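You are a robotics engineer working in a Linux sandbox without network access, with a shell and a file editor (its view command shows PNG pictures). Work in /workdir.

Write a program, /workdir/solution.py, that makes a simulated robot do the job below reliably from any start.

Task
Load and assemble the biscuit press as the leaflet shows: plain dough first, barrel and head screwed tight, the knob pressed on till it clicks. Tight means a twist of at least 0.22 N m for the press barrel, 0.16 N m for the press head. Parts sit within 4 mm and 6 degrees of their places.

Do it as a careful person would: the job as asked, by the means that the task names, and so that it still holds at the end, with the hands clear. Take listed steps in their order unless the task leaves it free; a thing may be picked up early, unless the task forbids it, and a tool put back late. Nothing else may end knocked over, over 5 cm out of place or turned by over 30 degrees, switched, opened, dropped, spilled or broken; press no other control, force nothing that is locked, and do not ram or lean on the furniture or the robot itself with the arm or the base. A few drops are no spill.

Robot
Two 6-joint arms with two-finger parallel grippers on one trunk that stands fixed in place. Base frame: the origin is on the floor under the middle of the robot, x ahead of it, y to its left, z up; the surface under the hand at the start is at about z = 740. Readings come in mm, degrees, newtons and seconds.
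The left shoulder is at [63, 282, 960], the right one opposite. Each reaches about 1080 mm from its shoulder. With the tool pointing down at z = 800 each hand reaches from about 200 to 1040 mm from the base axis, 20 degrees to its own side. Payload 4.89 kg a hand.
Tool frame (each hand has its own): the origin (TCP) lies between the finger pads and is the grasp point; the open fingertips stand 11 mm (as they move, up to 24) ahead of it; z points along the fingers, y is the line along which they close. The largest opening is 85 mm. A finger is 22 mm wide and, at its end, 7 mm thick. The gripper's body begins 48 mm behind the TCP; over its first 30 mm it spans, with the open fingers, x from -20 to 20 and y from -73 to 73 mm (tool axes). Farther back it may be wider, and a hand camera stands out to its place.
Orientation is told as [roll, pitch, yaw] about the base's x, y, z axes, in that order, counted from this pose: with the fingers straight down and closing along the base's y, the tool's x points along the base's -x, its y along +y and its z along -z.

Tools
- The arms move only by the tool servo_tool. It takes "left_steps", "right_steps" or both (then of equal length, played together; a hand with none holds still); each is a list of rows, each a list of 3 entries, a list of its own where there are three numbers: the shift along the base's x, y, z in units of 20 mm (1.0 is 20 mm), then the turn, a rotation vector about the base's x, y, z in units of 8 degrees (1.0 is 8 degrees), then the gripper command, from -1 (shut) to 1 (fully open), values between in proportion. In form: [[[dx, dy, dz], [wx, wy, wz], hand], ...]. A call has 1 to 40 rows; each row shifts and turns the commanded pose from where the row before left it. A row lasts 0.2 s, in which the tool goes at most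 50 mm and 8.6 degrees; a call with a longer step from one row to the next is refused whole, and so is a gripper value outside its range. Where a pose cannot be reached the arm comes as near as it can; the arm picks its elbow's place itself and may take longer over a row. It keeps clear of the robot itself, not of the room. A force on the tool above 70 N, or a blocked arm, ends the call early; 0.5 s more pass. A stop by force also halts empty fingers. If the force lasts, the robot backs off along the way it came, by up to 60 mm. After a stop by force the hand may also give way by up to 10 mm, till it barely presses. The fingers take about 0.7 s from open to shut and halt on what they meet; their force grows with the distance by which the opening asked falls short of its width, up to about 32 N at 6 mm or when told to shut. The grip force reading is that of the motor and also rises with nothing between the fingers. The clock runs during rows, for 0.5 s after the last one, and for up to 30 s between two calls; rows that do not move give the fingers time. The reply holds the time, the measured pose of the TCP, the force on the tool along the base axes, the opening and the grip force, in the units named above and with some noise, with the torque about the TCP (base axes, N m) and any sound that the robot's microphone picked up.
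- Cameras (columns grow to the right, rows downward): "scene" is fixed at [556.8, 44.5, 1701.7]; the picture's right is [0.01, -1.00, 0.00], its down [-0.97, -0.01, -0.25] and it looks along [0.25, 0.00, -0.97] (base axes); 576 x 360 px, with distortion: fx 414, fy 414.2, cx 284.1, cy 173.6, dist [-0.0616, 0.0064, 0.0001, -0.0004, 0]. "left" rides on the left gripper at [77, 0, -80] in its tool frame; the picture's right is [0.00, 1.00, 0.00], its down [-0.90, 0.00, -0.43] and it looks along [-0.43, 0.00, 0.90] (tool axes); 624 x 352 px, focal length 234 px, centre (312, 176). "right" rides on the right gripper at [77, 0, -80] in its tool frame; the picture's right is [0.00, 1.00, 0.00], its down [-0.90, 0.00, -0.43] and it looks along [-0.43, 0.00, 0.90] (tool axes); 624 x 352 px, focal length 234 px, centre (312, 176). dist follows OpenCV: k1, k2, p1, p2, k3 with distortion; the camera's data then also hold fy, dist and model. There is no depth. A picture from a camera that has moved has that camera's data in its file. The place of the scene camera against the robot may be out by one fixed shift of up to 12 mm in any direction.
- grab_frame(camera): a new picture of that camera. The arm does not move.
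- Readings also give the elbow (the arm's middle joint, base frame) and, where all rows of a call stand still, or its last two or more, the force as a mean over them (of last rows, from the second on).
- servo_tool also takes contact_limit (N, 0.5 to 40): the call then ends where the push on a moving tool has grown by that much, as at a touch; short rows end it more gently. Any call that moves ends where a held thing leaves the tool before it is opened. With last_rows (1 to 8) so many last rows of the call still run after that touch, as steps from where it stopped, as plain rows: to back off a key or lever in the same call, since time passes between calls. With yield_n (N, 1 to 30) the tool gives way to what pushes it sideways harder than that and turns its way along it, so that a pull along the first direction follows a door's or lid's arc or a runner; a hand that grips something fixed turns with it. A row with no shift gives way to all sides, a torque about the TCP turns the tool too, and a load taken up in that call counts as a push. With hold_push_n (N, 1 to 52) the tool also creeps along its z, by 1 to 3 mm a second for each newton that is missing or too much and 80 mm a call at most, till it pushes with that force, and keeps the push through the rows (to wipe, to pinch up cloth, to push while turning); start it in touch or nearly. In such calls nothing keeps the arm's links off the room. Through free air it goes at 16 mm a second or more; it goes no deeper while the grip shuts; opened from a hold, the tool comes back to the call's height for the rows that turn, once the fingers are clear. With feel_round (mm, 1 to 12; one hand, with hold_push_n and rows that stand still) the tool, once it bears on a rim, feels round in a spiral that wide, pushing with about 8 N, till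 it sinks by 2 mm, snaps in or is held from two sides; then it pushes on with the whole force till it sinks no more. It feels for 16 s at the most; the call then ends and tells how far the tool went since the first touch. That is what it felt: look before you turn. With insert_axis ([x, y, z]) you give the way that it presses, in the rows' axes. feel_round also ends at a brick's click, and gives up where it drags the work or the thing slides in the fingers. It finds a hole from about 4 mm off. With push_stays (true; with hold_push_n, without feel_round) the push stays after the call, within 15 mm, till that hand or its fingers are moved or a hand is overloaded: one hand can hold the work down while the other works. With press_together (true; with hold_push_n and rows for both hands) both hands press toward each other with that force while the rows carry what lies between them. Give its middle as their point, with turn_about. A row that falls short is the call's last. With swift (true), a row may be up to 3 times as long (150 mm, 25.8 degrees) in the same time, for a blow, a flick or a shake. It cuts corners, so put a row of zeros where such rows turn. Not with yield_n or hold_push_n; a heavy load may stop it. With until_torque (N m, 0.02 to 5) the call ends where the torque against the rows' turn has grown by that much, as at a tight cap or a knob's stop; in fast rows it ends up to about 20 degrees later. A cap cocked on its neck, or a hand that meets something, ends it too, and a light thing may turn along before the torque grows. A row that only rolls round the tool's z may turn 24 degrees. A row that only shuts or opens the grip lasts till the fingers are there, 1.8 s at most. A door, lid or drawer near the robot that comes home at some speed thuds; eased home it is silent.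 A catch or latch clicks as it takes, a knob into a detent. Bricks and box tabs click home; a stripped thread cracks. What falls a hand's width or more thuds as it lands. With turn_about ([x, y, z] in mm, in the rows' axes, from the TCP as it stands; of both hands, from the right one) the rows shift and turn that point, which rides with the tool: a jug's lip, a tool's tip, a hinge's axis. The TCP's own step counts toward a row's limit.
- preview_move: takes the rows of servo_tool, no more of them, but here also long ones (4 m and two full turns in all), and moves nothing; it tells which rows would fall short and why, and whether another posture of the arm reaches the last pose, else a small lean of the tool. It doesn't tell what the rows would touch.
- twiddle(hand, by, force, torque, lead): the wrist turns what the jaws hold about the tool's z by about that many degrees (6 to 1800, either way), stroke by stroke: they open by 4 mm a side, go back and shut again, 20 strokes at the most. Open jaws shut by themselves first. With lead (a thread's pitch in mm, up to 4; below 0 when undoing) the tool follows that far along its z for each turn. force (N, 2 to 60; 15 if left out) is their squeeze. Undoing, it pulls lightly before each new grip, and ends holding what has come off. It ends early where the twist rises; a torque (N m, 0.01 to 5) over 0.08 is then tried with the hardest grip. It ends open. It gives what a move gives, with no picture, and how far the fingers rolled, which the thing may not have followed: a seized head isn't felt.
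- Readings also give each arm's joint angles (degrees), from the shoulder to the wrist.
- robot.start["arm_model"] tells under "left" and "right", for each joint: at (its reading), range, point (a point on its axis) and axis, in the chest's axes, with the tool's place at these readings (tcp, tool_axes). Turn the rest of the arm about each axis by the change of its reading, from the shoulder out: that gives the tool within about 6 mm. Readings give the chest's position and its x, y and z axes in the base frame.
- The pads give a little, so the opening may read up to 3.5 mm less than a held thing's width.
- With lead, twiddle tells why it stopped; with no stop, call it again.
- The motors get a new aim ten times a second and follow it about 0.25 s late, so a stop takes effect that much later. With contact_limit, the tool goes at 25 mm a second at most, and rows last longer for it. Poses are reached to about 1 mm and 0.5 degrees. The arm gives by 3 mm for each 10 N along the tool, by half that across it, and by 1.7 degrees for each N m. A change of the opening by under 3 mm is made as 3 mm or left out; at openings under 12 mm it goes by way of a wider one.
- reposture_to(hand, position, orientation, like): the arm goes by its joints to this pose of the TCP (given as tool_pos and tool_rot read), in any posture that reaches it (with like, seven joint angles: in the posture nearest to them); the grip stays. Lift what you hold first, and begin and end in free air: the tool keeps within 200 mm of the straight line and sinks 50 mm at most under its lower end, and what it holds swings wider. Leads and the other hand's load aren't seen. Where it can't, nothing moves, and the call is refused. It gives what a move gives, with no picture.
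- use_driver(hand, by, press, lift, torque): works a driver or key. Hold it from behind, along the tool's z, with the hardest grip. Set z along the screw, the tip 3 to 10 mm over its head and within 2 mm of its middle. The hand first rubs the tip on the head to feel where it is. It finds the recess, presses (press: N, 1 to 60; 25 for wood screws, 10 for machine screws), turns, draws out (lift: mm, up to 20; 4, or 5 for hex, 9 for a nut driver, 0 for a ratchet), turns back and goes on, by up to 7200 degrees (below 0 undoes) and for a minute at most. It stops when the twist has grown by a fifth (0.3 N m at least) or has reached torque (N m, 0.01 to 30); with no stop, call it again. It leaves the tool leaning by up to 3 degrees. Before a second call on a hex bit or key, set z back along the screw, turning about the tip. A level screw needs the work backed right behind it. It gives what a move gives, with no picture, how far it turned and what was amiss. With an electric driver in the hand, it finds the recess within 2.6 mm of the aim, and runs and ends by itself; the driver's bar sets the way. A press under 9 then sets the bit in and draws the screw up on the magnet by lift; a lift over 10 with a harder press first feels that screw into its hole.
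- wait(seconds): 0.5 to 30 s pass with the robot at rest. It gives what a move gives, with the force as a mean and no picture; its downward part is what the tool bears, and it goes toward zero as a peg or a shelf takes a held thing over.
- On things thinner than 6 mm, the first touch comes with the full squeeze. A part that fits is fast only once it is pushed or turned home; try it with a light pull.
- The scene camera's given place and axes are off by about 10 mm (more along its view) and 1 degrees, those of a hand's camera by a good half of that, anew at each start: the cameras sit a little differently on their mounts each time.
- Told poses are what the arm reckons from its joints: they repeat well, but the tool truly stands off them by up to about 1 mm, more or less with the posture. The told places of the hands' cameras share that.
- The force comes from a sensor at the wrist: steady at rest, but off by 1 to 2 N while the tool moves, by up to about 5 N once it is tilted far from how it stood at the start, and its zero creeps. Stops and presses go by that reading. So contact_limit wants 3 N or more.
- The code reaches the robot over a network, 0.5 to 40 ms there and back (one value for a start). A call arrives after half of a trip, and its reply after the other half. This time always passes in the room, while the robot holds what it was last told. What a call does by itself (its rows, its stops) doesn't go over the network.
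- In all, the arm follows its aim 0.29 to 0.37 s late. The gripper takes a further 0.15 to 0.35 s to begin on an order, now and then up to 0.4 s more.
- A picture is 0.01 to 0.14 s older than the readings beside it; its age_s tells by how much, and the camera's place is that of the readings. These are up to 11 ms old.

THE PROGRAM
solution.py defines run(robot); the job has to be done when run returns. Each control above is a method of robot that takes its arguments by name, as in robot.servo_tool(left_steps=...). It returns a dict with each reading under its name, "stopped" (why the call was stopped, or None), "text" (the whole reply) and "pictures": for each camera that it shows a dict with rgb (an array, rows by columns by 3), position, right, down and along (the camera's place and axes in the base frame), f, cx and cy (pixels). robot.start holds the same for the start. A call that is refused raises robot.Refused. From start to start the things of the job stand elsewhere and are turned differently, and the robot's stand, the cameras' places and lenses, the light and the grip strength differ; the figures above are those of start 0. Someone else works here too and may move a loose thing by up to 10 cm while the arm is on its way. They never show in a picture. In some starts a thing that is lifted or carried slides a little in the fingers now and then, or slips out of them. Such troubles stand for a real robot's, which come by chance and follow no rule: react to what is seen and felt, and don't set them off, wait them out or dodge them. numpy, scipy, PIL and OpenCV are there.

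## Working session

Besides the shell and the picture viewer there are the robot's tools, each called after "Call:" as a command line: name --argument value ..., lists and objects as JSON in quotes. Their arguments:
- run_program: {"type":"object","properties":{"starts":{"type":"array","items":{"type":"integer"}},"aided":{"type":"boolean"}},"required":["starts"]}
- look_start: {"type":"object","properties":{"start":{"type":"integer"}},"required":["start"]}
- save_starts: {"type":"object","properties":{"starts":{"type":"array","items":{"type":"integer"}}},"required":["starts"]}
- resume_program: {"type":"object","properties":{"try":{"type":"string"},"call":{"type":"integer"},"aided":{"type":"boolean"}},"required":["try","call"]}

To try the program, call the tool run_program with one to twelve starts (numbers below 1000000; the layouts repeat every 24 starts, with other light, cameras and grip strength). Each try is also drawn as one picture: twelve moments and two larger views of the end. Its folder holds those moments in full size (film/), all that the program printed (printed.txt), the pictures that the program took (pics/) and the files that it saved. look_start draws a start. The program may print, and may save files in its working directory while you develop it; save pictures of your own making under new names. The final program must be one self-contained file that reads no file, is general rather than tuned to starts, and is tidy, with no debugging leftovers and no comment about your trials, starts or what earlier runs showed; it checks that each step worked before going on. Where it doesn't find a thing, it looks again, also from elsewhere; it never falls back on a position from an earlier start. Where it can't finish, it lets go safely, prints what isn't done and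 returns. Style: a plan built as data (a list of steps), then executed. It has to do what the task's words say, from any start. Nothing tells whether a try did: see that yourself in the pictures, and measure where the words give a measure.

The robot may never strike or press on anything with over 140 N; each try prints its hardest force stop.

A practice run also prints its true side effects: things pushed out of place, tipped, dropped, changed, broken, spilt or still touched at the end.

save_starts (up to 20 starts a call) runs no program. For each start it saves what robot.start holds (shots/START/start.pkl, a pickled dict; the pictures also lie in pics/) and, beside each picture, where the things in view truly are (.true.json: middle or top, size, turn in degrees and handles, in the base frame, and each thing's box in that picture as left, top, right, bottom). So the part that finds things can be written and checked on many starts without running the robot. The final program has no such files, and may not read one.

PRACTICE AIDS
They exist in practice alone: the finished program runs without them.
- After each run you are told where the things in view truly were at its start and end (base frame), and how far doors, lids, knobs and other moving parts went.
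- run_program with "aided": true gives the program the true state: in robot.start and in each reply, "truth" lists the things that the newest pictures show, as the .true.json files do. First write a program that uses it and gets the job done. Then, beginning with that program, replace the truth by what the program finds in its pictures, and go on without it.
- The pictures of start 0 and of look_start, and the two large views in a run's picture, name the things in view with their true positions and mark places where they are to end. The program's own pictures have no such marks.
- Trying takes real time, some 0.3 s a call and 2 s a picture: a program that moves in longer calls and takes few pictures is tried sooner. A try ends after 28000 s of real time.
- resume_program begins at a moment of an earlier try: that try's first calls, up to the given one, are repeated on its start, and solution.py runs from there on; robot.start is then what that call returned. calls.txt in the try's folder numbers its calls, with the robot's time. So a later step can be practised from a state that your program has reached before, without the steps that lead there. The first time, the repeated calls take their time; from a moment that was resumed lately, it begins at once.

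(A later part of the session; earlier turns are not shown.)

Call:
run_program --starts '[156,157,158,159,160,161,162,163,164,165,166,167]' --aided false

```text
start 156: the program ran to its end; ended at 2116 s after 1410 calls; force stops 28, the hardest at 96 N; side effects: none; picture: runs/075_start156/film.png
truly, at the start (base frame, mm): biscuit press foot middle [853.0, 38.0, 765.0], turned -92.0 degrees; star disc middle [901.0, 267.0, 793.0], turned -92.0 degrees; plain dough log middle [970.0, 71.0, 769.0], turned -71.0 degrees; cocoa dough log middle [772.0, -76.0, 769.0], turned -132.0 degrees; press piston middle [729.0, -156.0, 765.0], turned -141.0 degrees; press rod middle [898.0, 197.0, 813.0], turned -92.0 degrees; press barrel middle [817.0, 150.0, 802.0], turned -92.0 degrees; press head middle [727.0, 61.0, 765.0], turned -88.0 degrees; press knob middle [908.0, -244.0, 752.0], turned -98.0 degrees; beech holder middle [900.0, 237.0, 772.0], turned -92.0 degrees; green prep board middle [854.0, 78.0, 746.0], turned -92.0 degrees
truly, at the end (base frame, mm): biscuit press foot middle [772.0, 174.0, 765.0], turned -85.0 degrees; press rod middle [899.0, 197.0, 813.0], turned -92.0 degrees; press barrel middle [772.0, 174.0, 820.0], turned 56.0 degrees; press head middle [772.0, 174.0, 877.0], turned -123.0 degrees; press knob middle [908.0, -244.0, 752.0], turned -98.0 degrees; door lever middle [539.0, 722.0, 1021.0], turned to -0.0 degrees (shut 0.0, open 40.0); door middle [250.0, 722.0, 999.0], turned to 0.0 degrees (shut 0.0, open 100.0)
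truly, parts that move: door lever turns from 0 (shut) to 40 (open) degrees: -0 at the start, -0 to -0 on the way, -0 at the end; door turns from 0 (shut) to 100 (open) degrees: 0 at the start, 0 to 0 on the way, 0 at the end
done: stand the foot within reach
done: lay the disc in the foot
done: screw the barrel on
barrel tightened with 0.38 N m
done: tighten the barrel
done: load the plain dough
done: load the cocoa dough
done: put the piston in
screw the head on: the head is not between the fingers
screw the head on: the left hand met something on its way
while drawing back: the left hand met something on its way
while drawing back: the left hand met something on its way
while drawing back: the left hand met something on its way
screw the head on: the left hand met something on its way
while drawing back: the left hand met something on its way
while drawing back: the left hand met something on its way
while drawing back: the left hand met something on its way
screw the head on: the left hand met something on its way
while drawing back: the left hand met something on its way
while drawing back: the left hand met something on its way
while drawing back: the left hand met something on its way
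screw the head on: the left hand met something on its way
while drawing back: the left hand met something on its way
while drawing back: the left hand met something on its way
while drawing back: the left hand met something on its way
screw the head on: the left hand met something on its way
while drawing back: the left hand met something on its way
while drawing back: the left hand met something on its way
while drawing back: the left hand met something on its way
screw the head on: the left hand met something on its way
while drawing back: the left hand met something on its way
while drawing back: the left hand met something on its way
while drawing back: the left hand met something on its way
screw the head on: the left hand met something on its way
while drawing back: the left hand met something on its way
while drawing back: the left hand met something on its way
while drawing back: the left hand met something on its way
NOT DONE: screw the head on
NOT DONE: tighten the head
NOT DONE: put the rod in
NOT DONE: press the knob on

start 157: the program ran to its end; ended at 1082 s after 775 calls; force stops 0; side effects: none; picture: runs/075_start157/film.png
truly, at the start (base frame, mm): biscuit press foot middle [865.0, 72.0, 765.0], turned -99.0 degrees; star disc middle [879.0, 311.0, 793.0], turned -91.0 degrees; plain dough log middle [701.0, 310.0, 769.0], turned -153.0 degrees; cocoa dough log middle [768.0, -148.0, 769.0], turned -119.0 degrees; press piston middle [705.0, 85.0, 765.0], turned -128.0 degrees; press rod middle [878.0, 241.0, 813.0], turned -91.0 degrees; press barrel middle [797.0, 193.0, 802.0], turned -91.0 degrees; press head middle [930.0, -154.0, 765.0], turned 114.0 degrees; press knob middle [845.0, -80.0, 764.0], turned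 -178.0 degrees; door lever middle [489.0, 772.0, 1021.0], turned to -0.0 degrees (shut 0.0, open 40.0); beech holder middle [879.0, 281.0, 772.0], turned -91.0 degrees
truly, at the end (base frame, mm): biscuit press foot middle [770.0, 1.0, 765.0], turned -109.0 degrees; press piston middle [770.0, 1.0, 853.0], turned -125.0 degrees; press rod middle [770.0, 1.0, 907.0], turned -91.0 degrees; press barrel middle [770.0, 1.0, 820.0], turned 37.0 degrees; press head middle [770.0, 1.0, 874.0], turned -47.0 degrees; press knob middle [770.0, 1.0, 963.0], turned -63.0 degrees
truly, parts that move: door lever turns from 0 (shut) to 40 (open) degrees: -0 at the start, -0 to -0 on the way, -0 at the end; door turns from 0 (shut) to 100 (open) degrees: 0 at the start, 0 to 0 on the way, 0 at the end
done: stand the foot within reach
done: lay the disc in the foot
done: screw the barrel on
barrel tightened with 0.34 N m
done: tighten the barrel
done: load the plain dough
done: load the cocoa dough
done: put the piston in
done: screw the head on
head tightened with 0.27 N m
done: tighten the head
done: put the rod in
done: press the knob on

start 158: the program ran to its end; ended at 1052 s after 733 calls; force stops 0; side effects: none; picture: runs/075_start158/film.png
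truly, at the start (base frame, mm): biscuit press foot middle [843.0, 39.0, 765.0], turned 40.0 degrees; star disc middle [840.0, 270.0, 793.0], turned -89.0 degrees; plain dough log middle [686.0, 238.0, 769.0], turned 89.0 degrees; cocoa dough log middle [670.0, -147.0, 769.0], turned 65.0 degrees; press piston middle [896.0, -193.0, 765.0], turned 92.0 degrees; press rod middle [841.0, 201.0, 813.0], turned -89.0 degrees; press barrel middle [762.0, 149.0, 802.0], turned -89.0 degrees; press head middle [670.0, 78.0, 765.0], turned 168.0 degrees; press knob middle [865.0, -121.0, 764.0], turned -118.0 degrees; beech holder middle [841.0, 240.0, 772.0], turned -89.0 degrees; door lever middle [489.0, 722.0, 1021.0], turned to -0.0 degrees (shut 0.0, open 40.0); green prep board middle [803.0, 80.0, 746.0], turned -89.0 degrees
truly, at the end (base frame, mm): biscuit press foot middle [768.0, 1.0, 765.0], turned 15.0 degrees; press piston middle [768.0, 1.0, 853.0], turned 82.0 degrees; press rod middle [768.0, 2.0, 907.0], turned -91.0 degrees; press barrel middle [768.0, 1.0, 820.0], turned 26.0 degrees; press head middle [768.0, 1.0, 874.0], turned -51.0 degrees; press knob middle [768.0, 2.0, 963.0], turned -5.0 degrees; door lever middle [489.0, 722.0, 1021.0], turned to -0.0 degrees (shut 0.0, open 40.0)
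truly, parts that move: door lever turns from 0 (shut) to 40 (open) degrees: -0 at the start, -0 to -0 on the way, -0 at the end; door turns from 0 (shut) to 100 (open) degrees: 0 at the start, 0 to 0 on the way, 0 at the end
done: stand the foot within reach
done: lay the disc in the foot
done: screw the barrel on
barrel tightened with 0.37 N m
done: tighten the barrel
done: load the plain dough
done: load the cocoa dough
done: put the piston in
done: screw the head on
head tightened with 0.28 N m
done: tighten the head
done: put the rod in
done: press the knob on

start 159: the program ran to its end; ended at 1416 s after 1026 calls; force stops 0; side effects: none; picture: runs/075_start159/film.png
truly, at the start (base frame, mm): biscuit press foot middle [860.0, -77.0, 765.0], turned -87.0 degrees; star disc middle [889.0, 155.0, 793.0], turned -87.0 degrees; plain dough log middle [811.0, 242.0, 769.0], turned 59.0 degrees; cocoa dough log middle [941.0, -35.0, 769.0], turned -8.0 degrees; press piston middle [770.0, -207.0, 765.0], turned 9.0 degrees; press rod middle [892.0, 85.0, 813.0], turned -87.0 degrees; press barrel middle [819.0, 16.0, 776.0], turned 28.0 degrees; press head middle [746.0, -110.0, 765.0], turned -172.0 degrees; press knob middle [871.0, -269.0, 764.0], turned 29.0 degrees
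truly, at the end (base frame, mm): biscuit press foot middle [760.0, 13.0, 765.0], turned -88.0 degrees; press rod middle [760.0, 13.0, 907.0], turned -86.0 degrees; press barrel middle [760.0, 13.0, 820.0], turned -63.0 degrees; press head middle [760.0, 13.0, 874.0], turned 28.0 degrees; press knob middle [760.0, 13.0, 963.0], turned -84.0 degrees; door middle [250.0, 622.0, 999.0], turned to 0.0 degrees (shut 0.0, open 100.0)
truly, parts that move: door turns from 0 (shut) to 100 (open) degrees: 0 at the start, 0 to 0 on the way, 0 at the end; door lever turns from 0 (shut) to 40 (open) degrees: -0 at the start, -0 to -0 on the way, -0 at the end
done: stand the foot within reach
done: lay the disc in the foot
screw the barrel on: the barrel takes no thread
done: screw the barrel on
barrel tightened with 0.42 N m
done: tighten the barrel
done: load the plain dough
done: load the cocoa dough
done: put the piston in
done: screw the head on
head tightened with 0.28 N m
done: tighten the head
done: put the rod in
done: press the knob on

start 160: the program ran to its end; ended at 1499 s after 1041 calls; force stops 0; side effects: none; picture: runs/075_start160/film.png
truly, at the start (base frame, mm): biscuit press foot middle [833.0, 12.0, 765.0], turned 94.0 degrees; star disc middle [832.0, 237.0, 793.0], turned -90.0 degrees; plain dough log middle [681.0, -32.0, 769.0], turned 32.0 degrees; cocoa dough log middle [885.0, -299.0, 759.0], turned -160.0 degrees; press piston middle [757.0, -266.0, 760.0], turned -120.0 degrees; press rod middle [832.0, 167.0, 813.0], turned -90.0 degrees; press barrel middle [752.0, 117.0, 802.0], turned -90.0 degrees; press head middle [915.0, 110.0, 765.0], turned 12.0 degrees; press knob middle [858.0, -199.0, 764.0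], turned -145.0 degrees; beech holder middle [832.0, 207.0, 772.0], turned -90.0 degrees; green prep board middle [791.0, 47.0, 746.0], turned -90.0 degrees
truly, at the end (base frame, mm): biscuit press foot middle [779.0, -5.0, 765.0], turned 78.0 degrees; press piston middle [778.0, -5.0, 853.0], turned -112.0 degrees; press rod middle [779.0, -5.0, 907.0], turned -90.0 degrees; press barrel middle [779.0, -5.0, 820.0], turned 33.0 degrees; press head middle [779.0, -5.0, 874.0], turned 160.0 degrees; press knob middle [779.0, -5.0, 963.0], turned -30.0 degrees
done: stand the foot within reach
done: lay the disc in the foot
done: screw the barrel on
barrel tightened with 0.38 N m
done: tighten the barrel
done: load the plain dough
load the cocoa dough: the cocoa is not between the fingers
done: load the cocoa dough
done: put the piston in
done: screw the head on
head tightened with 0.28 N m
done: tighten the head
done: put the rod in
done: press the knob on

start 161: the program ran to its end; ended at 1696 s after 1147 calls; force stops 0; side effects: none; picture: runs/075_start161/film.png
truly, at the start (base frame, mm): biscuit press foot middle [871.0, -3.0, 765.0], turned 1.0 degrees; star disc middle [868.0, 176.0, 793.0], turned -94.0 degrees; plain dough log middle [868.0, 267.0, 769.0], turned 6.0 degrees; cocoa dough log middle [741.0, -276.0, 769.0], turned 51.0 degrees; press piston middle [765.0, -97.0, 765.0], turned 33.0 degrees; press rod middle [863.0, 106.0, 813.0], turned -94.0 degrees; press barrel middle [770.0, 16.0, 776.0], turned 84.0 degrees; press head middle [887.0, -202.0, 765.0], turned 158.0 degrees; press knob middle [856.0, -279.0, 764.0], turned -64.0 degrees; beech holder middle [866.0, 146.0, 772.0], turned -94.0 degrees
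truly, at the end (base frame, mm): biscuit press foot middle [713.0, 8.0, 765.0], turned -9.0 degrees; press piston middle [713.0, 7.0, 853.0], turned 40.0 degrees; press rod middle [713.0, 7.0, 907.0], turned -91.0 degrees; press barrel middle [713.0, 8.0, 820.0], turned -8.0 degrees; press head middle [713.0, 8.0, 874.0], turned -5.0 degrees; press knob middle [713.0, 7.0, 963.0], turned 2.0 degrees
truly, parts that move: door turns from 0 (shut) to 100 (open) degrees: 0 at the start, 0 to 0 on the way, 0 at the end
done: stand the foot within reach
done: lay the disc in the foot
screw the barrel on: the barrel takes no thread
done: screw the barrel on
barrel tightened with 0.35 N m
done: tighten the barrel
done: load the plain dough
done: load the cocoa dough
done: put the piston in
screw the head on: the head is not between the fingers
done: screw the head on
tighten the head: the press is no longer where it was seen
head tightened with 0.27 N m
done: tighten the head
done: put the rod in
done: press the knob on

start 162: the program ran to its end; ended at 1277 s after 894 calls; force stops 0; side effects: none; picture: runs/075_start162/film.png
truly, at the start (base frame, mm): biscuit press foot middle [867.0, 66.0, 765.0], turned 171.0 degrees; star disc middle [867.0, 275.0, 793.0], turned -93.0 degrees; plain dough log middle [689.0, 199.0, 769.0], turned 94.0 degrees; cocoa dough log middle [683.0, 54.0, 769.0], turned 54.0 degrees; press piston middle [895.0, -154.0, 765.0], turned -164.0 degrees; press rod middle [863.0, 205.0, 813.0], turned -93.0 degrees; press barrel middle [781.0, 159.0, 802.0], turned -93.0 degrees; press head middle [726.0, -37.0, 765.0], turned 67.0 degrees; press knob middle [835.0, -174.0, 764.0], turned -93.0 degrees;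 beech holder middle [865.0, 245.0, 772.0], turned -93.0 degrees; green prep board middle [818.0, 88.0, 746.0], turned -93.0 degrees
truly, at the end (base frame, mm): biscuit press foot middle [777.0, 2.0, 765.0], turned 159.0 degrees; press piston middle [777.0, 2.0, 853.0], turned -157.0 degrees; press rod middle [778.0, 2.0, 907.0], turned -33.0 degrees; press barrel middle [777.0, 2.0, 820.0], turned 30.0 degrees; press head middle [777.0, 2.0, 874.0], turned -88.0 degrees; press knob middle [777.0, 2.0, 963.0], turned 22.0 degrees
truly, parts that move: door lever turns from 0 (shut) to 40 (open) degrees: -0 at the start, -0 to -0 on the way, -0 at the end; door turns from 0 (shut) to 100 (open) degrees: 0 at the start, 0 to 0 on the way, 0 at the end
done: stand the foot within reach
done: lay the disc in the foot
done: screw the barrel on
tighten the barrel: the steadying hand has not got the press
barrel tightened with 0.39 N m
done: tighten the barrel
done: load the plain dough
done: load the cocoa dough
done: put the piston in
done: screw the head on
head tightened with 0.27 N m
done: tighten the head
done: put the rod in
done: press the knob on

start 163: the program ran to its end; ended at 1317 s after 906 calls; force stops 0; side effects: none; picture: runs/075_start163/film.png
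truly, at the start (base frame, mm): biscuit press foot middle [904.0, -91.0, 765.0], turned -89.0 degrees; star disc middle [895.0, 185.0, 793.0], turned -90.0 degrees; plain dough log middle [782.0, 191.0, 769.0], turned 99.0 degrees; cocoa dough log middle [968.0, 75.0, 769.0], turned -58.0 degrees; press piston middle [751.0, -317.0, 760.0], turned -109.0 degrees; press rod middle [895.0, 115.0, 813.0], turned -90.0 degrees; press barrel middle [815.0, 65.0, 802.0], turned -90.0 degrees; press head middle [722.0, -90.0, 765.0], turned -1.0 degrees; press knob middle [918.0, -232.0, 764.0], turned 5.0 degrees; beech holder middle [895.0, 155.0, 772.0], turned -90.0 degrees; door lever middle [539.0, 622.0, 1021.0], turned to -0.0 degrees (shut 0.0, open 40.0); green prep board middle [855.0, -5.0, 746.0], turned -90.0 degrees
truly, at the end (base frame, mm): biscuit press foot middle [757.0, 4.0, 765.0], turned -91.0 degrees; press rod middle [757.0, 4.0, 907.0], turned -90.0 degrees; press barrel middle [757.0, 4.0, 820.0], turned 47.0 degrees; press head middle [757.0, 4.0, 874.0], turned 177.0 degrees; press knob middle [757.0, 4.0, 963.0], turned -110.0 degrees; door lever middle [539.0, 622.0, 1021.0], turned to -0.0 degrees (shut 0.0, open 40.0); door middle [250.0, 622.0, 999.0], turned to 0.0 degrees (shut 0.0, open 100.0)
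truly, parts that move: door lever turns from 0 (shut) to 40 (open) degrees: -0 at the start, -0 to -0 on the way, -0 at the end; door turns from 0 (shut) to 100 (open) degrees: 0 at the start, 0 to 0 on the way, 0 at the end
stand the foot within reach: the foot is not between the fingers
done: stand the foot within reach
done: lay the disc in the foot
done: screw the barrel on
barrel tightened with 0.40 N m
done: tighten the barrel
done: load the plain dough
done: load the cocoa dough
done: put the piston in
done: screw the head on
head tightened with 0.26 N m
done: tighten the head
done: put the rod in
done: press the knob on

start 164: the program ran to its end; ended at 1611 s after 1197 calls; force stops 0; side effects: none; picture: runs/075_start164/film.png
truly, at the start (base frame, mm): biscuit press foot middle [817.0, -41.0, 765.0], turned -4.0 degrees; star disc middle [887.0, 207.0, 793.0], turned -89.0 degrees; plain dough log middle [810.0, 251.0, 769.0], turned -127.0 degrees; cocoa dough log middle [737.0, -300.0, 764.0], turned -55.0 degrees; press piston middle [977.0, -111.0, 765.0], turned -82.0 degrees; press rod middle [888.0, 137.0, 813.0], turned -89.0 degrees; press barrel middle [851.0, 67.0, 776.0], turned 78.0 degrees; press head middle [729.0, 69.0, 765.0], turned -46.0 degrees; press knob middle [862.0, -311.0, 758.0], turned -5.0 degrees; beech holder middle [888.0, 177.0, 772.0], turned -89.0 degrees; door lever middle [539.0, 622.0, 1021.0], turned to -0.0 degrees (shut 0.0, open 40.0)
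truly, at the end (base frame, mm): biscuit press foot middle [756.0, -37.0, 765.0], turned -3.0 degrees; press piston middle [756.0, -37.0, 853.0], turned -74.0 degrees; press rod middle [756.0, -37.0, 907.0], turned -89.0 degrees; press barrel middle [756.0, -37.0, 820.0], turned 36.0 degrees; press head middle [756.0, -37.0, 874.0], turned 109.0 degrees; press knob middle [756.0, -37.0, 963.0], turned -111.0 degrees; door lever middle [539.0, 622.0, 1021.0], turned to -0.0 degrees (shut 0.0, open 40.0); door middle [250.0, 622.0, 999.0], turned to 0.0 degrees (shut 0.0, open 100.0)
truly, parts that move: door lever turns from 0 (shut) to 40 (open) degrees: -0 at the start, -0 to -0 on the way, -0 at the end; door turns from 0 (shut) to 100 (open) degrees: 0 at the start, 0 to 0 on the way, 0 at the end
done: stand the foot within reach
done: lay the disc in the foot
screw the barrel on: the barrel takes no thread
done: screw the barrel on
barrel tightened with 0.38 N m
done: tighten the barrel
done: load the plain dough
done: load the cocoa dough
done: put the piston in
done: screw the head on
head tightened with 0.28 N m
done: tighten the head
done: put the rod in
done: press the knob on

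start 165: the program ran to its end; ended at 1162 s after 833 calls; force stops 0; side effects: none; picture: runs/075_start165/film.png
truly, at the start (base frame, mm): biscuit press foot middle [878.0, -30.0, 765.0], turned -109.0 degrees; star disc middle [846.0, 186.0, 793.0], turned -90.0 degrees; plain dough log middle [758.0, 264.0, 769.0], turned -24.0 degrees; cocoa dough log middle [683.0, 23.0, 769.0], turned -51.0 degrees; press piston middle [799.0, -198.0, 765.0], turned 51.0 degrees; press rod middle [847.0, 116.0, 813.0], turned -90.0 degrees; press barrel middle [778.0, -55.0, 777.0], turned -4.0 degrees; press head middle [928.0, -212.0, 765.0], turned -52.0 degrees; press knob middle [851.0, -298.0, 764.0], turned 96.0 degrees; beech holder middle [846.0, 156.0, 772.0], turned -90.0 degrees; door lever middle [489.0, 622.0, 1021.0], turned to -0.0 degrees (shut 0.0, open 40.0); green prep board middle [807.0, -4.0, 746.0], turned -90.0 degrees
truly, at the end (base frame, mm): biscuit press foot middle [710.0, 100.0, 765.0], turned -114.0 degrees; press rod middle [710.0, 99.0, 907.0], turned -89.0 degrees; press barrel middle [710.0, 100.0, 820.0], turned -150.0 degrees; press head middle [710.0, 100.0, 874.0], turned 136.0 degrees; press knob middle [710.0, 100.0, 963.0], turned -7.0 degrees; door lever middle [489.0, 622.0, 1021.0], turned to -0.0 degrees (shut 0.0, open 40.0)
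truly, parts that move: door lever turns from 0 (shut) to 40 (open) degrees: -0 at the start, -0 to -0 on the way, -0 at the end; door turns from 0 (shut) to 100 (open) degrees: 0 at the start, 0 to 0 on the way, 0 at the end
done: stand the foot within reach
done: lay the disc in the foot
done: screw the barrel on
barrel tightened with 0.32 N m
done: tighten the barrel
done: load the plain dough
done: load the cocoa dough
done: put the piston in
done: screw the head on
head tightened with 0.30 N m
done: tighten the head
done: put the rod in
done: press the knob on

start 166: the program ran to its end; ended at 1053 s after 732 calls; force stops 0; side effects: none; picture: runs/075_start166/film.png
truly, at the start (base frame, mm): biscuit press foot middle [814.0, 87.0, 765.0], turned -90.0 degrees; star disc middle [855.0, 317.0, 793.0], turned -90.0 degrees; plain dough log middle [957.0, 292.0, 769.0], turned -93.0 degrees; cocoa dough log middle [940.0, 110.0, 769.0], turned 139.0 degrees; press piston middle [736.0, -67.0, 765.0], turned -150.0 degrees; press rod middle [855.0, 247.0, 813.0], turned -90.0 degrees; press barrel middle [775.0, 197.0, 802.0], turned -90.0 degrees; press head middle [693.0, 16.0, 765.0], turned -116.0 degrees; press knob middle [823.0, -192.0, 752.0], turned 69.0 degrees; beech holder middle [855.0, 287.0, 772.0], turned -90.0 degrees
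truly, at the end (base frame, mm): biscuit press foot middle [787.0, 2.0, 765.0], turned -97.0 degrees; press piston middle [787.0, 2.0, 853.0], turned -148.0 degrees; press rod middle [787.0, 3.0, 907.0], turned -91.0 degrees; press barrel middle [787.0, 2.0, 820.0], turned 41.0 degrees; press head middle [787.0, 2.0, 874.0], turned 48.0 degrees; press knob middle [787.0, 3.0, 963.0], turned 94.0 degrees; door lever middle [489.0, 772.0, 1021.0], turned to -0.0 degrees (shut 0.0, open 40.0)
truly, parts that move: door turns from 0 (shut) to 100 (open) degrees: 0 at the start, 0 to 0 on the way, 0 at the end; door lever turns from 0 (shut) to 40 (open) degrees: -0 at the start, -0 to -0 on the way, -0 at the end
done: stand the foot within reach
done: lay the disc in the foot
done: screw the barrel on
barrel tightened with 0.34 N m
done: tighten the barrel
done: load the plain dough
done: load the cocoa dough
done: put the piston in
done: screw the head on
head tightened with 0.25 N m
done: tighten the head
done: put the rod in
done: press the knob on

start 167: the program ran to its end; ended at 1652 s after 1154 calls; force stops 0; side effects: none; picture: runs/075_start167/film.png
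truly, at the start (base frame, mm): biscuit press foot middle [806.0, 62.0, 765.0], turned -14.0 degrees; star disc middle [853.0, 329.0, 793.0], turned -88.0 degrees; plain dough log middle [726.0, 274.0, 769.0], turned -115.0 degrees; cocoa dough log middle [684.0, 167.0, 769.0], turned -105.0 degrees; press piston middle [688.0, -48.0, 765.0], turned 67.0 degrees; press rod middle [855.0, 259.0, 813.0], turned -88.0 degrees; press barrel middle [844.0, 184.0, 776.0], turned 92.0 degrees; press head middle [947.0, -117.0, 765.0], turned -121.0 degrees; press knob middle [815.0, -79.0, 764.0], turned 63.0 degrees; green prep board middle [819.0, 138.0, 746.0], turned -88.0 degrees; beech holder middle [854.0, 299.0, 772.0], turned -88.0 degrees
truly, at the end (base frame, mm): biscuit press foot middle [750.0, 45.0, 765.0], turned 2.0 degrees; press piston middle [750.0, 45.0, 853.0], turned 104.0 degrees; press rod middle [751.0, 45.0, 907.0], turned -81.0 degrees; press barrel middle [750.0, 45.0, 820.0], turned 123.0 degrees; press head middle [750.0, 45.0, 874.0], turned 97.0 degrees; press knob middle [751.0, 45.0, 963.0], turned 127.0 degrees
truly, parts that move: door turns from 0 (shut) to 100 (open) degrees: 0 at the start, 0 to 0 on the way, 0 at the end
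done: stand the foot within reach
done: lay the disc in the foot
screw the barrel on: the barrel takes no thread
done: screw the barrel on
barrel tightened with 0.38 N m
done: tighten the barrel
done: load the plain dough
done: load the cocoa dough
done: put the piston in
screw the head on: the head is not between the fingers
screw the head on: the head is not between the fingers
done: screw the head on
head tightened with 0.26 N m
done: tighten the head
done: put the rod in
done: press the knob on
```

```bash
cd /workdir; cat /tmp/dry0.txt | tail -5 | cut -c1-200; awk '/== end put the piston/{c=48} c>0{print; c--}' runs/075_start156/log.txt | cut -c1-250
```

```text
8 ok picks 14 foot 752,-67 15s slack -4 hands (14, 'tighten the head') | screw the barrel on: the barrel takes no thread
11 ok picks 14 foot 778,-5 16s slack -3 hands (14, 'tighten the head') | screw the barrel on: the barrel takes no thread
20 ok picks 16 foot 752,-37 26s slack -2 hands (14, 'tighten the head') | screw the barrel on: the barrel takes no thread
[598 t871] == end put the piston in True cpu 2s
[607 t889] search head [75] 2 [736.0, 223.0, 765.0] ? m=0.85 0.7s
[609 t892] pick head left [736.12, 223.31, 774.12] yaw 0 slant 0 lean 0.0 open 75.6 cost 1.37
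[613 t897]     l 9 [0.41, -0.28, -35.58] {'contact_limit': 5} [735.8, 223.8, 774.0] F [-1.4, -0.2, 0.0] T 0.0 w 76.4 0.0  []
[628 t911]   load head pic 79 seen-exp [0.0, 0.0, 0.0] [0.0, -0.0, 0.0] true-exp None None col 0.86 sq 36.2
[628 t911] picked w 60.1 in hand [-0.36, 0.0, 21.7] [0.01, -0.0, -1.0]
[633 t918]   load head pic 80 seen-exp [0.0, 0.0, 0.0] [0.0, -0.0, 0.0] true-exp None None col 0.87 sq 36.6
[633 t918]   press pic 80 l [755.13, 30.3] shift [0.82, 0.19] ?
[635 t921]     l 7 [0.12, -0.5, -26.14] {'contact_limit': 4} [754.6, 30.0, 895.6] F [-1.2, -0.1, -0.9] T 0.02 w 60.1 36.7  []
[647 t934]     l 10 [0.0, 0.0, -9.34] {'contact_limit': 4} [755.2, 30.2, 889.8] F [-2.4, -1.1, -0.6] T 0.0 w 60.1 36.3 in row 9 (left hand): the force on the tool changed by as much as w []
[649 t937]     l 4 [0.0, 0.0, -3.64] {'contact_limit': 4} [754.6, 29.5, 889.7] F [-2.4, -0.9, -0.1] T 0.01 w 60.1 36.8 in row 4 (left hand): the force on the tool changed by as much as w []
[651 t940]     l 4 [0.0, 0.0, 0.0] {'hold_push_n': 12.0} [754.5, 29.5, 889.6] F [-5.4, -1.1, 12.7] T -0.01 w 60.1 36.2  []
[652 t947]     l 32 [0.0, 0.0, 0.0] {'hold_push_n': 12.0, 'until_torque': 0.15} [755.2, 29.9, 887.0] F [-3.5, -0.4, 10.5] T 0.03 w 60.1 36.7  []
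[657 t957]     l 4 [0.0, 0.0, 0.0] {'hold_push_n': 12.0} [755.0, 30.2, 883.9] F [-4.1, 1.2, 12.3] T 0.0 w 60.1 36.4  []
[658 t964]     l 32 [0.0, 0.0, 0.0] {'hold_push_n': 12.0, 'until_torque': 0.15} [755.0, 30.0, 880.4] F [-4.3, 0.7, 10.4] T 0.04 w 60.1 36.4  []
[663 t974]     l 4 [0.0, 0.0, 0.0] {'hold_push_n': 12.0} [755.3, 29.8, 856.7] F [-0.7, -0.9, -0.1] T 0.01 w 0.0 28.1  []
[664 t981]     l 32 [0.0, 0.0, 0.0] {'hold_push_n': 12.0, 'until_torque': 0.15} [754.8, 29.3, 776.8] F [-0.8, -0.4, -0.8] T 0.0 w 0.0 27.9 in row 30 (left hand): the torque grew by the amount asked; the com []
[664 t981] !! TROUBLE <run_path>.Trouble: the head is not between the fingers
[668 t987] survey
[710 t1050] search foot [81] 10 [865.0, 77.0, 766.0] ? m=0.54 14.6s
[710 t1050] search holder [81] 10 [900.0, 237.0, 767.0] ? m=1.09 0.5s
[710 t1050] search head [81] 10 [865.0, 77.0, 877.0] ? m=0.67 2.3s
[710 t1050] search knob [81] 10 [908.0, -244.0, 753.0] ? m=0.94 1.2s
[710 t1050] search rod [81] 10 [899.0, 197.0, 813.0] ? m=0.67 1.6s
[720 t1086] search head [91] 2 [865.0, 77.0, 877.0] ? m=0.72 0.8s
[722 t1090] pick head left [864.92, 76.77, 886.3] yaw 0 slant 0 lean 0.0 open 75.6 cost 1.34
[726 t1095]     l 9 [-0.05, 0.06, -35.6] {'contact_limit': 5} [865.3, 76.8, 886.0] F [-1.6, -0.7, -0.1] T 0.0 w 76.4 0.0  []
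[734 t1102]   load head pic 95 seen-exp [0.0, 0.0, 0.0] [0.0, -0.0, -0.0] true-exp None None col 0.87 sq 36.5
[734 t1102] picked w 60.1 in hand [0.17, -0.0, 22.21] [0.0, 0.0, -1.0]
[738 t1105]   load head pic 96 seen-exp [0.0, 0.0, 0.0] [0.0, -0.0, -0.0] true-exp None None col 0.87 sq 36.3
[738 t1105]   press pic 96 l [864.01, 76.58] shift [-1.17, -0.35] ?
[740 t1108]     l 7 [-0.05, 0.18, -25.89] {'contact_limit': 4} [864.5, 76.9, 896.6] F [-1.3, -0.7, -5.7] T 0.0 w 60.1 36.5  []
[757 t1127]     l 11 [0.0, 0.0, -10.29] {'contact_limit': 4} [863.8, 76.7, 887.0] F [-1.7, -0.7, -4.6] T 0.0 w 60.1 36.6  []
[760 t1135]     l 5 [-0.11, 0.0, -102.02] {} [772.8, 173.9, 848.3] F [-2.4, -0.4, -1.3] T -0.03 w 60.8 33.5 in row 5 (left hand): the force on the tool passed its limit at 70  []
[760 t1135] !! TROUBLE <run_path>.Trouble: the left hand met something on its way
[766 t1142]     l 2 [-1.11, 0.5, -32.92] {} [773.2, 173.1, 845.6] F [-3.9, -0.7, 2.8] T 0.01 w 63.7 31.2 in row 2 (left hand): the force on the tool passed its limit at 90  []
[770 t1147]     l 2 [-1.11, 0.8, -32.22] {} [772.5, 172.9, 844.6] F [-3.9, -0.6, 1.2] T 0.03 w 65.3 30.9 in row 2 (left hand): the force on the tool passed its limit at 91  []
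[774 t1152]     l 2 [-0.81, 0.4, -32.42] {} [772.5, 173.1, 845.0] F [-3.5, -0.1, 2.0] T 0.0 w 64.5 31.6 in row 2 (left hand): the force on the tool passed its limit at 92  []
[775 t1152]     l 40 [0.0, 0.0, -79.19] {'contact_limit': 3} [773.1, 173.3, 845.8] F [-2.1, -1.2, -1.6] T 0.02 w 63.2 28.2 in row 1 (left hand): the force on the tool changed by as much as w []
[778 t1157] survey
[820 t1216] search foot [97] 10 [772.0, 173.0, 765.0] ? m=0.65 3.5s
[820 t1216] search holder [97] 10 [900.0, 237.0, 767.0] ? m=1.17 0.5s
[820 t1216] search head [97] 10 [771.0, 173.0, 877.0] ? m=0.71 2.3s
[820 t1216] search knob [97] 10 [908.0, -244.0, 752.0] ? m=0.94 1.2s
[820 t1216] search rod [97] 10 [899.0, 197.0, 813.0] ? m=0.68 1.6s
[829 t1240] search head [107] 2 [772.0, 173.0, 877.0] ? m=0.69 0.8s
[831 t1245] pick head left [771.77, 173.26, 886.37] yaw 0 slant 0 lean 0.0 open 75.6 cost 1.37
[835 t1250]     l 10 [-0.81, 0.22, -36.03] {'contact_limit': 5} [771.1, 173.3, 886.1] F [-1.3, -1.0, -0.1] T 0.0 w 76.4 0.1  []
```

View /workdir/runs/075_start156/film.png

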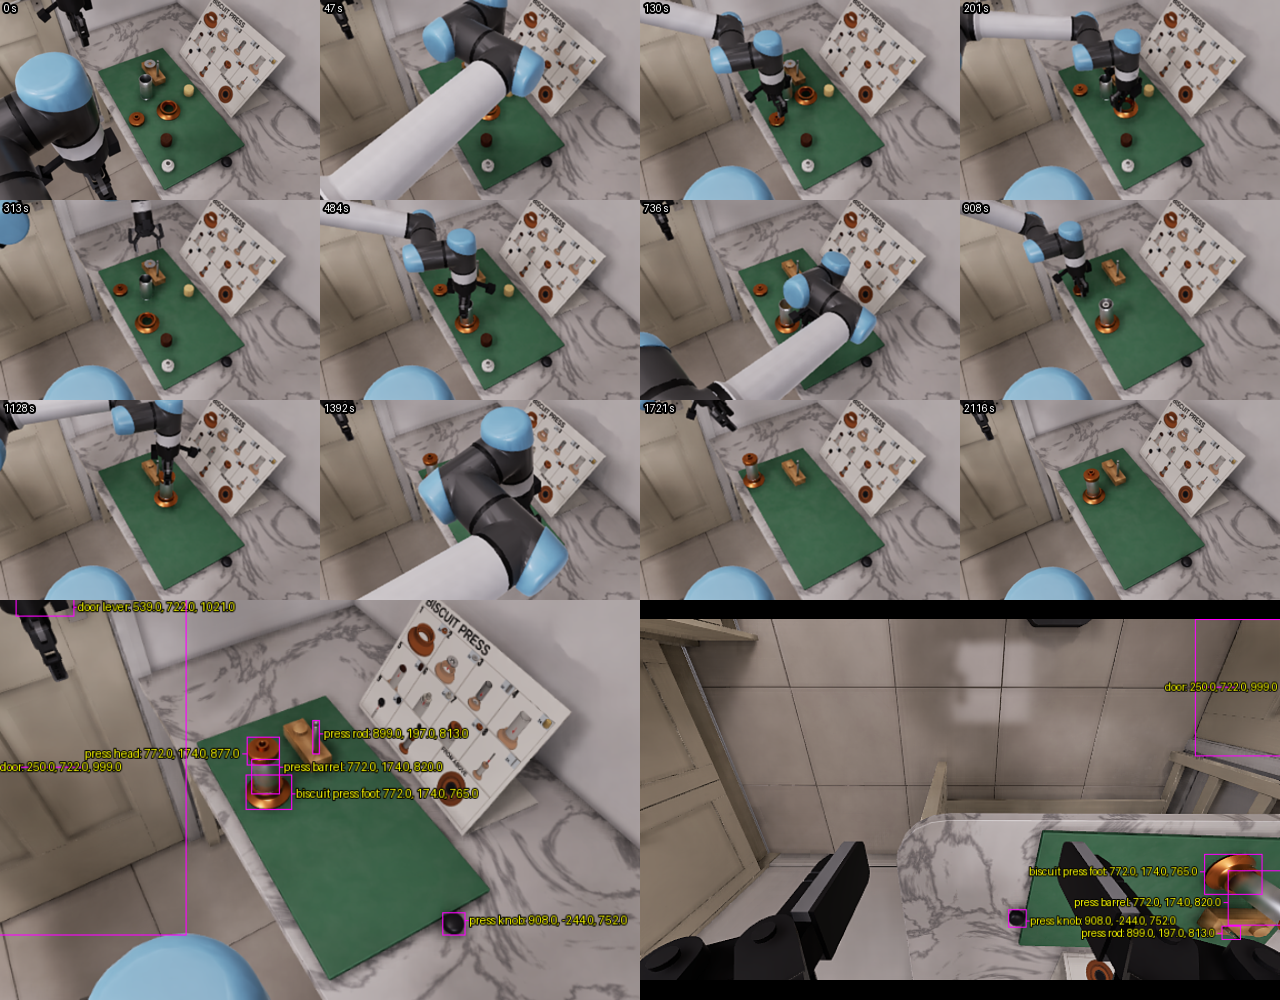

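```bash
cd /workdir && sed -n 655,666p runs/075_start156/calls.txt; for s in 161 167; do echo "--- $s"; grep -B7 -A9 "TROUBLE.*\(head is not\|no longer\)" runs/075_start$s/log.txt | grep -v "search \(holder\|knob\|rod\)" | cut -c1-190; done
```

```text
655 953.6 s servo_tool
656 955.8 s servo_tool
657 957.3 s servo_tool
658 964.5 s servo_tool
659 965.4 s servo_tool
660 967.1 s servo_tool
661 970.8 s servo_tool
662 972.7 s servo_tool
663 974.2 s servo_tool
664 981.0 s servo_tool
665 982.5 s servo_tool
666 983.8 s servo_tool
--- 161
[787 t1124]     r 4 [0.0, 0.0, -6.39] {'contact_limit': 3} [719.5, 7.0, 889.0] F [0.8, 0.7, 0.9] T 0.06 w 0.0 29.4 in row 3 (right hand): the force on the tool changed by as much as  []
[789 t1126] touch piston -1.11
[789 t1126] == end put the piston in True cpu 2s
[798 t1140] search head [110] 2 [887.0, -202.0, 765.0] ? m=0.95 0.6s
[800 t1144] pick head right [886.7, -201.78, 774.11] yaw 0 slant 0 lean 0.0 open 75.6 cost 1.38
[804 t1148]     r 9 [-0.03, -0.13, -35.7] {'contact_limit': 5} [886.2, -202.0, 773.8] F [-0.4, 0.2, 1.1] T 0.04 w 76.0 0.1  []
[817 t1161]     r 5 [0.0, 0.0, 42.01] {} [886.8, -202.0, 812.7] F [0.5, 0.7, -0.2] T 0.03 w 8.1 0.0 in row 5 (right hand): the held thing left the tool; the commanded  []
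[817 t1161] !! TROUBLE <run_path>.Trouble: the head is not between the fingers
[821 t1167] survey
[864 t1227] search foot [114] 10 [720.0, 7.0, 766.0] ? m=0.54 17.2s
[864 t1227] search head [114] 10 [887.0, -204.0, 765.0] ? m=0.92 1.7s
[874 t1266] search head [124] 2 [887.0, -204.0, 765.0] ? m=0.97 0.6s
[876 t1270] pick head right [887.27, -204.05, 774.1] yaw 0 slant 0 lean 0.0 open 75.6 cost 1.37
[880 t1275]     r 10 [0.23, 0.19, -36.2] {'contact_limit': 5} [886.9, -204.4, 773.6] F [1.2, -0.6, 0.3] T 0.06 w 76.0 0.1  []
--
[923 t1346]     r 4 [0.0, 0.0, 0.0] {'hold_push_n': 12.0} [719.8, 7.3, 882.6] F [-2.5, -1.4, 12.0] T 0.05 w 59.5 37.7  []
[924 t1354]     r 32 [0.0, 0.0, 0.0] {'hold_push_n': 12.0, 'until_torque': 0.15} [719.5, 7.2, 879.9] F [-2.5, -1.6, 10.5] T 0.07 w 59.5 36.9  []
[929 t1364]     r 4 [0.0, 0.0, 0.0] {'hold_push_n': 12.0} [719.8, 7.4, 878.5] F [-0.7, -0.9, 11.4] T 0.0 w 59.1 37.6  []
[930 t1367]     r 32 [0.0, 0.0, 0.0] {'hold_push_n': 12.0, 'until_torque': 0.15} [719.5, 7.2, 877.2] F [-0.5, -0.8, 2.5] T -0.02 w 59.1 36.9 in row 13 (right hand): the torque grew by the am
[930 t1367] run down from 6.57 True 877.2
[932 t1370] == end screw the head on True cpu 26s
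[932 t1370] steady right [724.52, -3.57, 833.2] 115 75 [5.0, 61.0, 57.0, 67.0, 25.0, 36.0]
[938 t1379] !! TROUBLE <run_path>.Trouble: the press is no longer where it was seen
[942 t1385] survey
[985 t1444] search foot [131] 10 [711.0, 7.0, 766.0] ? m=0.58 16.5s
[985 t1444] steady right [716.5, -3.28, 833.2] 115 75 [5.0, 60.0, 60.0, 69.0, 25.0, 36.0]
[991 t1474]   press pic 141 l [711.35, 7.39] shift [-0.13, -0.11] ?
[992 t1478]     l 15 [0.45, 0.49, -59.48] {'contact_limit': 5} [711.5, 6.5, 882.3] F [-0.1, 0.4, 0.2] T 0.02 w 76.4 0.1  []
[1004 t1491] steady right [716.37, -3.38, 833.19] 115 75 [5.0, 60.0, 60.0, 69.0, 25.0, 36.0]
--- 167
[754 t1037]     r 4 [0.0, 0.0, -7.31] {'contact_limit': 3} [749.1, 44.7, 889.8] F [-0.1, -0.3, 1.3] T 0.0 w 0.0 29.9 in row 3 (right hand): the force on the tool changed by as much as  []
[756 t1039] touch piston -0.29
[756 t1039] == end put the piston in True cpu 2s
[764 t1050] search head [108] 2 [948.0, -118.0, 765.0] ? m=0.85 0.6s
[766 t1058] pick head right [943.81, -117.62, 778.57] yaw 0 slant 15 lean 15.0 open 75.6 cost 18.56
[770 t1063]     r 10 [0.67, -0.27, -36.54] {'contact_limit': 5} [944.1, -117.5, 778.0] F [-1.2, -0.7, -0.5] T 0.04 w 76.2 0.1  []
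[783 t1074]     r 5 [0.0, 0.0, 42.0] {} [944.0, -117.5, 814.3] F [-0.9, -0.8, -1.3] T 0.01 w 40.0 2.1 in row 5 (right hand): the held thing left the tool; the commanded  []
[783 t1074] !! TROUBLE <run_path>.Trouble: the head is not between the fingers
[787 t1080] survey
[830 t1138] search foot [112] 10 [748.0, 45.0, 765.0] ? m=0.54 15.4s
[830 t1138] search head [112] 10 [948.0, -119.0, 765.0] ? m=0.86 1.9s
[840 t1177] search head [122] 2 [947.0, -118.0, 765.0] ? m=0.84 0.7s
[842 t1185] pick head right [943.27, -118.43, 778.56] yaw 0 slant 15 lean 15.0 open 75.6 cost 18.57
[846 t1189]     r 9 [-0.36, -0.16, -35.34] {'contact_limit': 5} [943.5, -118.7, 779.1] F [-1.0, -0.7, -0.7] T 0.04 w 76.2 0.1  []
--
[868 t1214] set down head [727.25, -121.78, 752.12] 0.36
[876 t1226] search head [128] 2 [727.0, -121.0, 765.0] ? m=0.89 0.6s
[878 t1230] pick head right [727.4, -121.5, 774.11] yaw 0 slant 0 lean 0.0 open 75.6 cost 1.37
[882 t1235]     r 9 [0.07, 0.5, -35.69] {'contact_limit': 5} [727.2, -121.4, 774.1] F [0.1, -0.4, 0.2] T 0.02 w 76.2 0.0  []
[895 t1246]   load head pic 132 seen-exp [0.0, 0.0, 0.0] [0.0, -0.0, -0.0] true-exp None None col 0.83 sq 39.9
[895 t1246] picked w 59.5 in hand [0.23, -0.0, 22.1] [-0.0, 0.0, -1.0]
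[896 t1248]     r 2 [21.72, 36.19, 0.0] {} [748.1, -85.3, 816.9] F [0.1, -0.7, -0.1] T 0.0 w 48.6 0.0 in row 2 (right hand): the held thing left the tool; the commanded  []
[896 t1248] !! TROUBLE <run_path>.Trouble: the head is not between the fingers
[900 t1253] survey
[942 t1309] search foot [133] 10 [748.0, 45.0, 765.0] ? m=0.53 13.5s
[942 t1309] search head [133] 10 [753.0, -88.0, 765.0] ? m=0.91 1.6s
[951 t1341] search head [143] 2 [753.0, -88.0, 765.0] ? m=0.88 0.6s
[953 t1347] pick head right [752.73, -87.76, 774.12] yaw 0 slant 0 lean 0.0 open 75.6 cost 1.35
[957 t1351]     r 10 [-0.35, 0.28, -37.19] {'contact_limit': 5} [753.3, -88.5, 773.8] F [-0.4, -0.2, 0.1] T 0.02 w 76.2 0.0  []
```

```bash
cd /workdir && for s in 162 163 160; do echo "--- $s"; grep -B7 -A7 "TROUBLE" runs/075_start$s/log.txt | grep -v "search \(holder\|knob\|rod\)" | cut -c1-190; done; cat /tmp/dry0.txt | cut -c1-150 | grep -v " ok "; wc -l /tmp/dry0.txt
```

```text
--- 162
[337 t488] == end screw the barrel on True cpu 2s
[337 t488] steady right [776.55, -6.49, 801.32] 95 75 [4.0, 62.0, 74.0, 131.0, 15.0, 85.0]
[341 t493]   press pic 54 l [774.93, 2.25] shift [-0.87, 0.15] ?
[342 t497]     l 16 [-0.77, 0.15, -60.49] {'contact_limit': 5} [776.1, 1.9, 863.3] F [-0.2, 0.7, 0.1] T -0.01 w 65.2 0.1  []
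[347 t504] steady right [777.88, -5.85, 801.31] 110 75 [4.0, 68.0, 50.0, 73.0, 22.0, 43.0]
[351 t514]     r 12 [-14.92, 41.05, -11.69] {'contact_limit': 5} [778.2, -5.3, 800.8] F [0.0, -0.6, -2.0] T -0.08 w 84.8 0.1  []
[361 t527]     l 10 [0.0, 0.0, -27.19] {'contact_limit': 4} [775.1, 1.8, 886.5] F [0.1, 0.3, 0.3] T 0.0 w 47.9 32.4 in row 3 (left hand): the force on the tool changed by as much as w []
[364 t531] !! TROUBLE <run_path>.Trouble: the steadying hand has not got the press
[368 t536] survey
[413 t601] search foot [55] 10 [775.0, 2.0, 765.0] ? m=0.55 15.3s
[413 t601] search head [55] 10 [731.0, -163.0, 765.0] ? m=0.92 1.5s
[413 t601] search plain [55] 10 [689.0, 200.0, 770.0] ? m=1.30 0.6s
[413 t601] search cocoa [55] 10 [683.0, 55.0, 769.0] ? m=1.11 0.7s
--- 163
[42 t57] search disc [0] 10 [895.0, 185.0, 793.0] ? m=0.92 1.3s
[42 t57] search piston [0] 10 [751.0, -317.0, 761.0] ? m=0.67 14.6s
[49 t97] search foot [10] 2 [903.0, -91.0, 765.0] ? m=0.95 0.5s
[51 t102] pick foot right [903.37, -90.84, 788.4] yaw 0 slant 0 lean 0.0 open 80.4 cost 1.46
[55 t107]     r 10 [0.04, -0.54, -36.0] {'contact_limit': 5} [903.5, -90.8, 790.9] F [-0.3, 0.1, 3.8] T 0.01 w 80.8 1.5  []
[65 t121] !! TROUBLE <run_path>.Trouble: the foot is not between the fingers
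[68 t124]     r 4 [0.0, 0.0, 25.0] {} [902.5, -93.1, 798.0] F [0.4, 0.1, -0.5] T -0.02 w 26.9 14.9 in row 4 (right hand): the held thing left the tool; the commanded  []
[70 t126] survey
[113 t185] search foot [13] 10 [904.0, -67.0, 765.0] ? m=1.12 2.1s
[113 t185] search head [13] 10 [722.0, -90.0, 765.0] ? m=1.04 1.1s
[113 t185] search plain [13] 10 [782.0, 191.0, 770.0] ? m=1.28 0.5s
[113 t185] search cocoa [13] 10 [968.0, 75.0, 769.0] ? m=1.05 0.6s
--- 160
[394 t581] search cocoa [52] 2 [885.0, -299.0, 760.0] ? m=0.83 0.4s
[396 t588] pick cocoa right [885.22, -312.13, 771.25] yaw -89 slant 45 lean 45.0 open 56.6 cost 48.2
[400 t592]     r 9 [1.04, -0.1, -35.95] {'contact_limit': 5} [886.0, -312.6, 770.8] F [-0.6, -0.3, 3.5] T -0.01 w 56.4 0.0  []
[420 t612] cradle 36.7 36.3 1.7
[425 t616]   load cocoa pic 56 seen-exp [-0.15, -0.07, -1.6] [0.02, -6.51, -0.02] true-exp None None col 0.86 sq 1.7
[425 t616] picked w 36.0 in hand [12.12, -0.07, 29.63] [-0.62, 0.0, -0.78]
[426 t618]     r 11 [-182.02, 18.94, -1.95] {} [785.8, -303.4, 823.4] F [0.0, -0.5, 1.2] T 0.03 w 35.6 0.0 in row 7 (right hand): the held thing left the tool; the commanded  []
[430 t622] !! TROUBLE <run_path>.Trouble: the cocoa is not between the fingers
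[434 t628] survey
[477 t689] search foot [58] 10 [776.0, -6.0, 766.0] ? m=0.55 16.3s
[477 t689] search head [58] 10 [914.0, 110.0, 765.0] ? m=0.91 1.6s
[477 t689] search cocoa [58] 10 [839.0, -333.0, 760.0] ? m=1.01 0.6s
3 /tmp/dry0.txt
```

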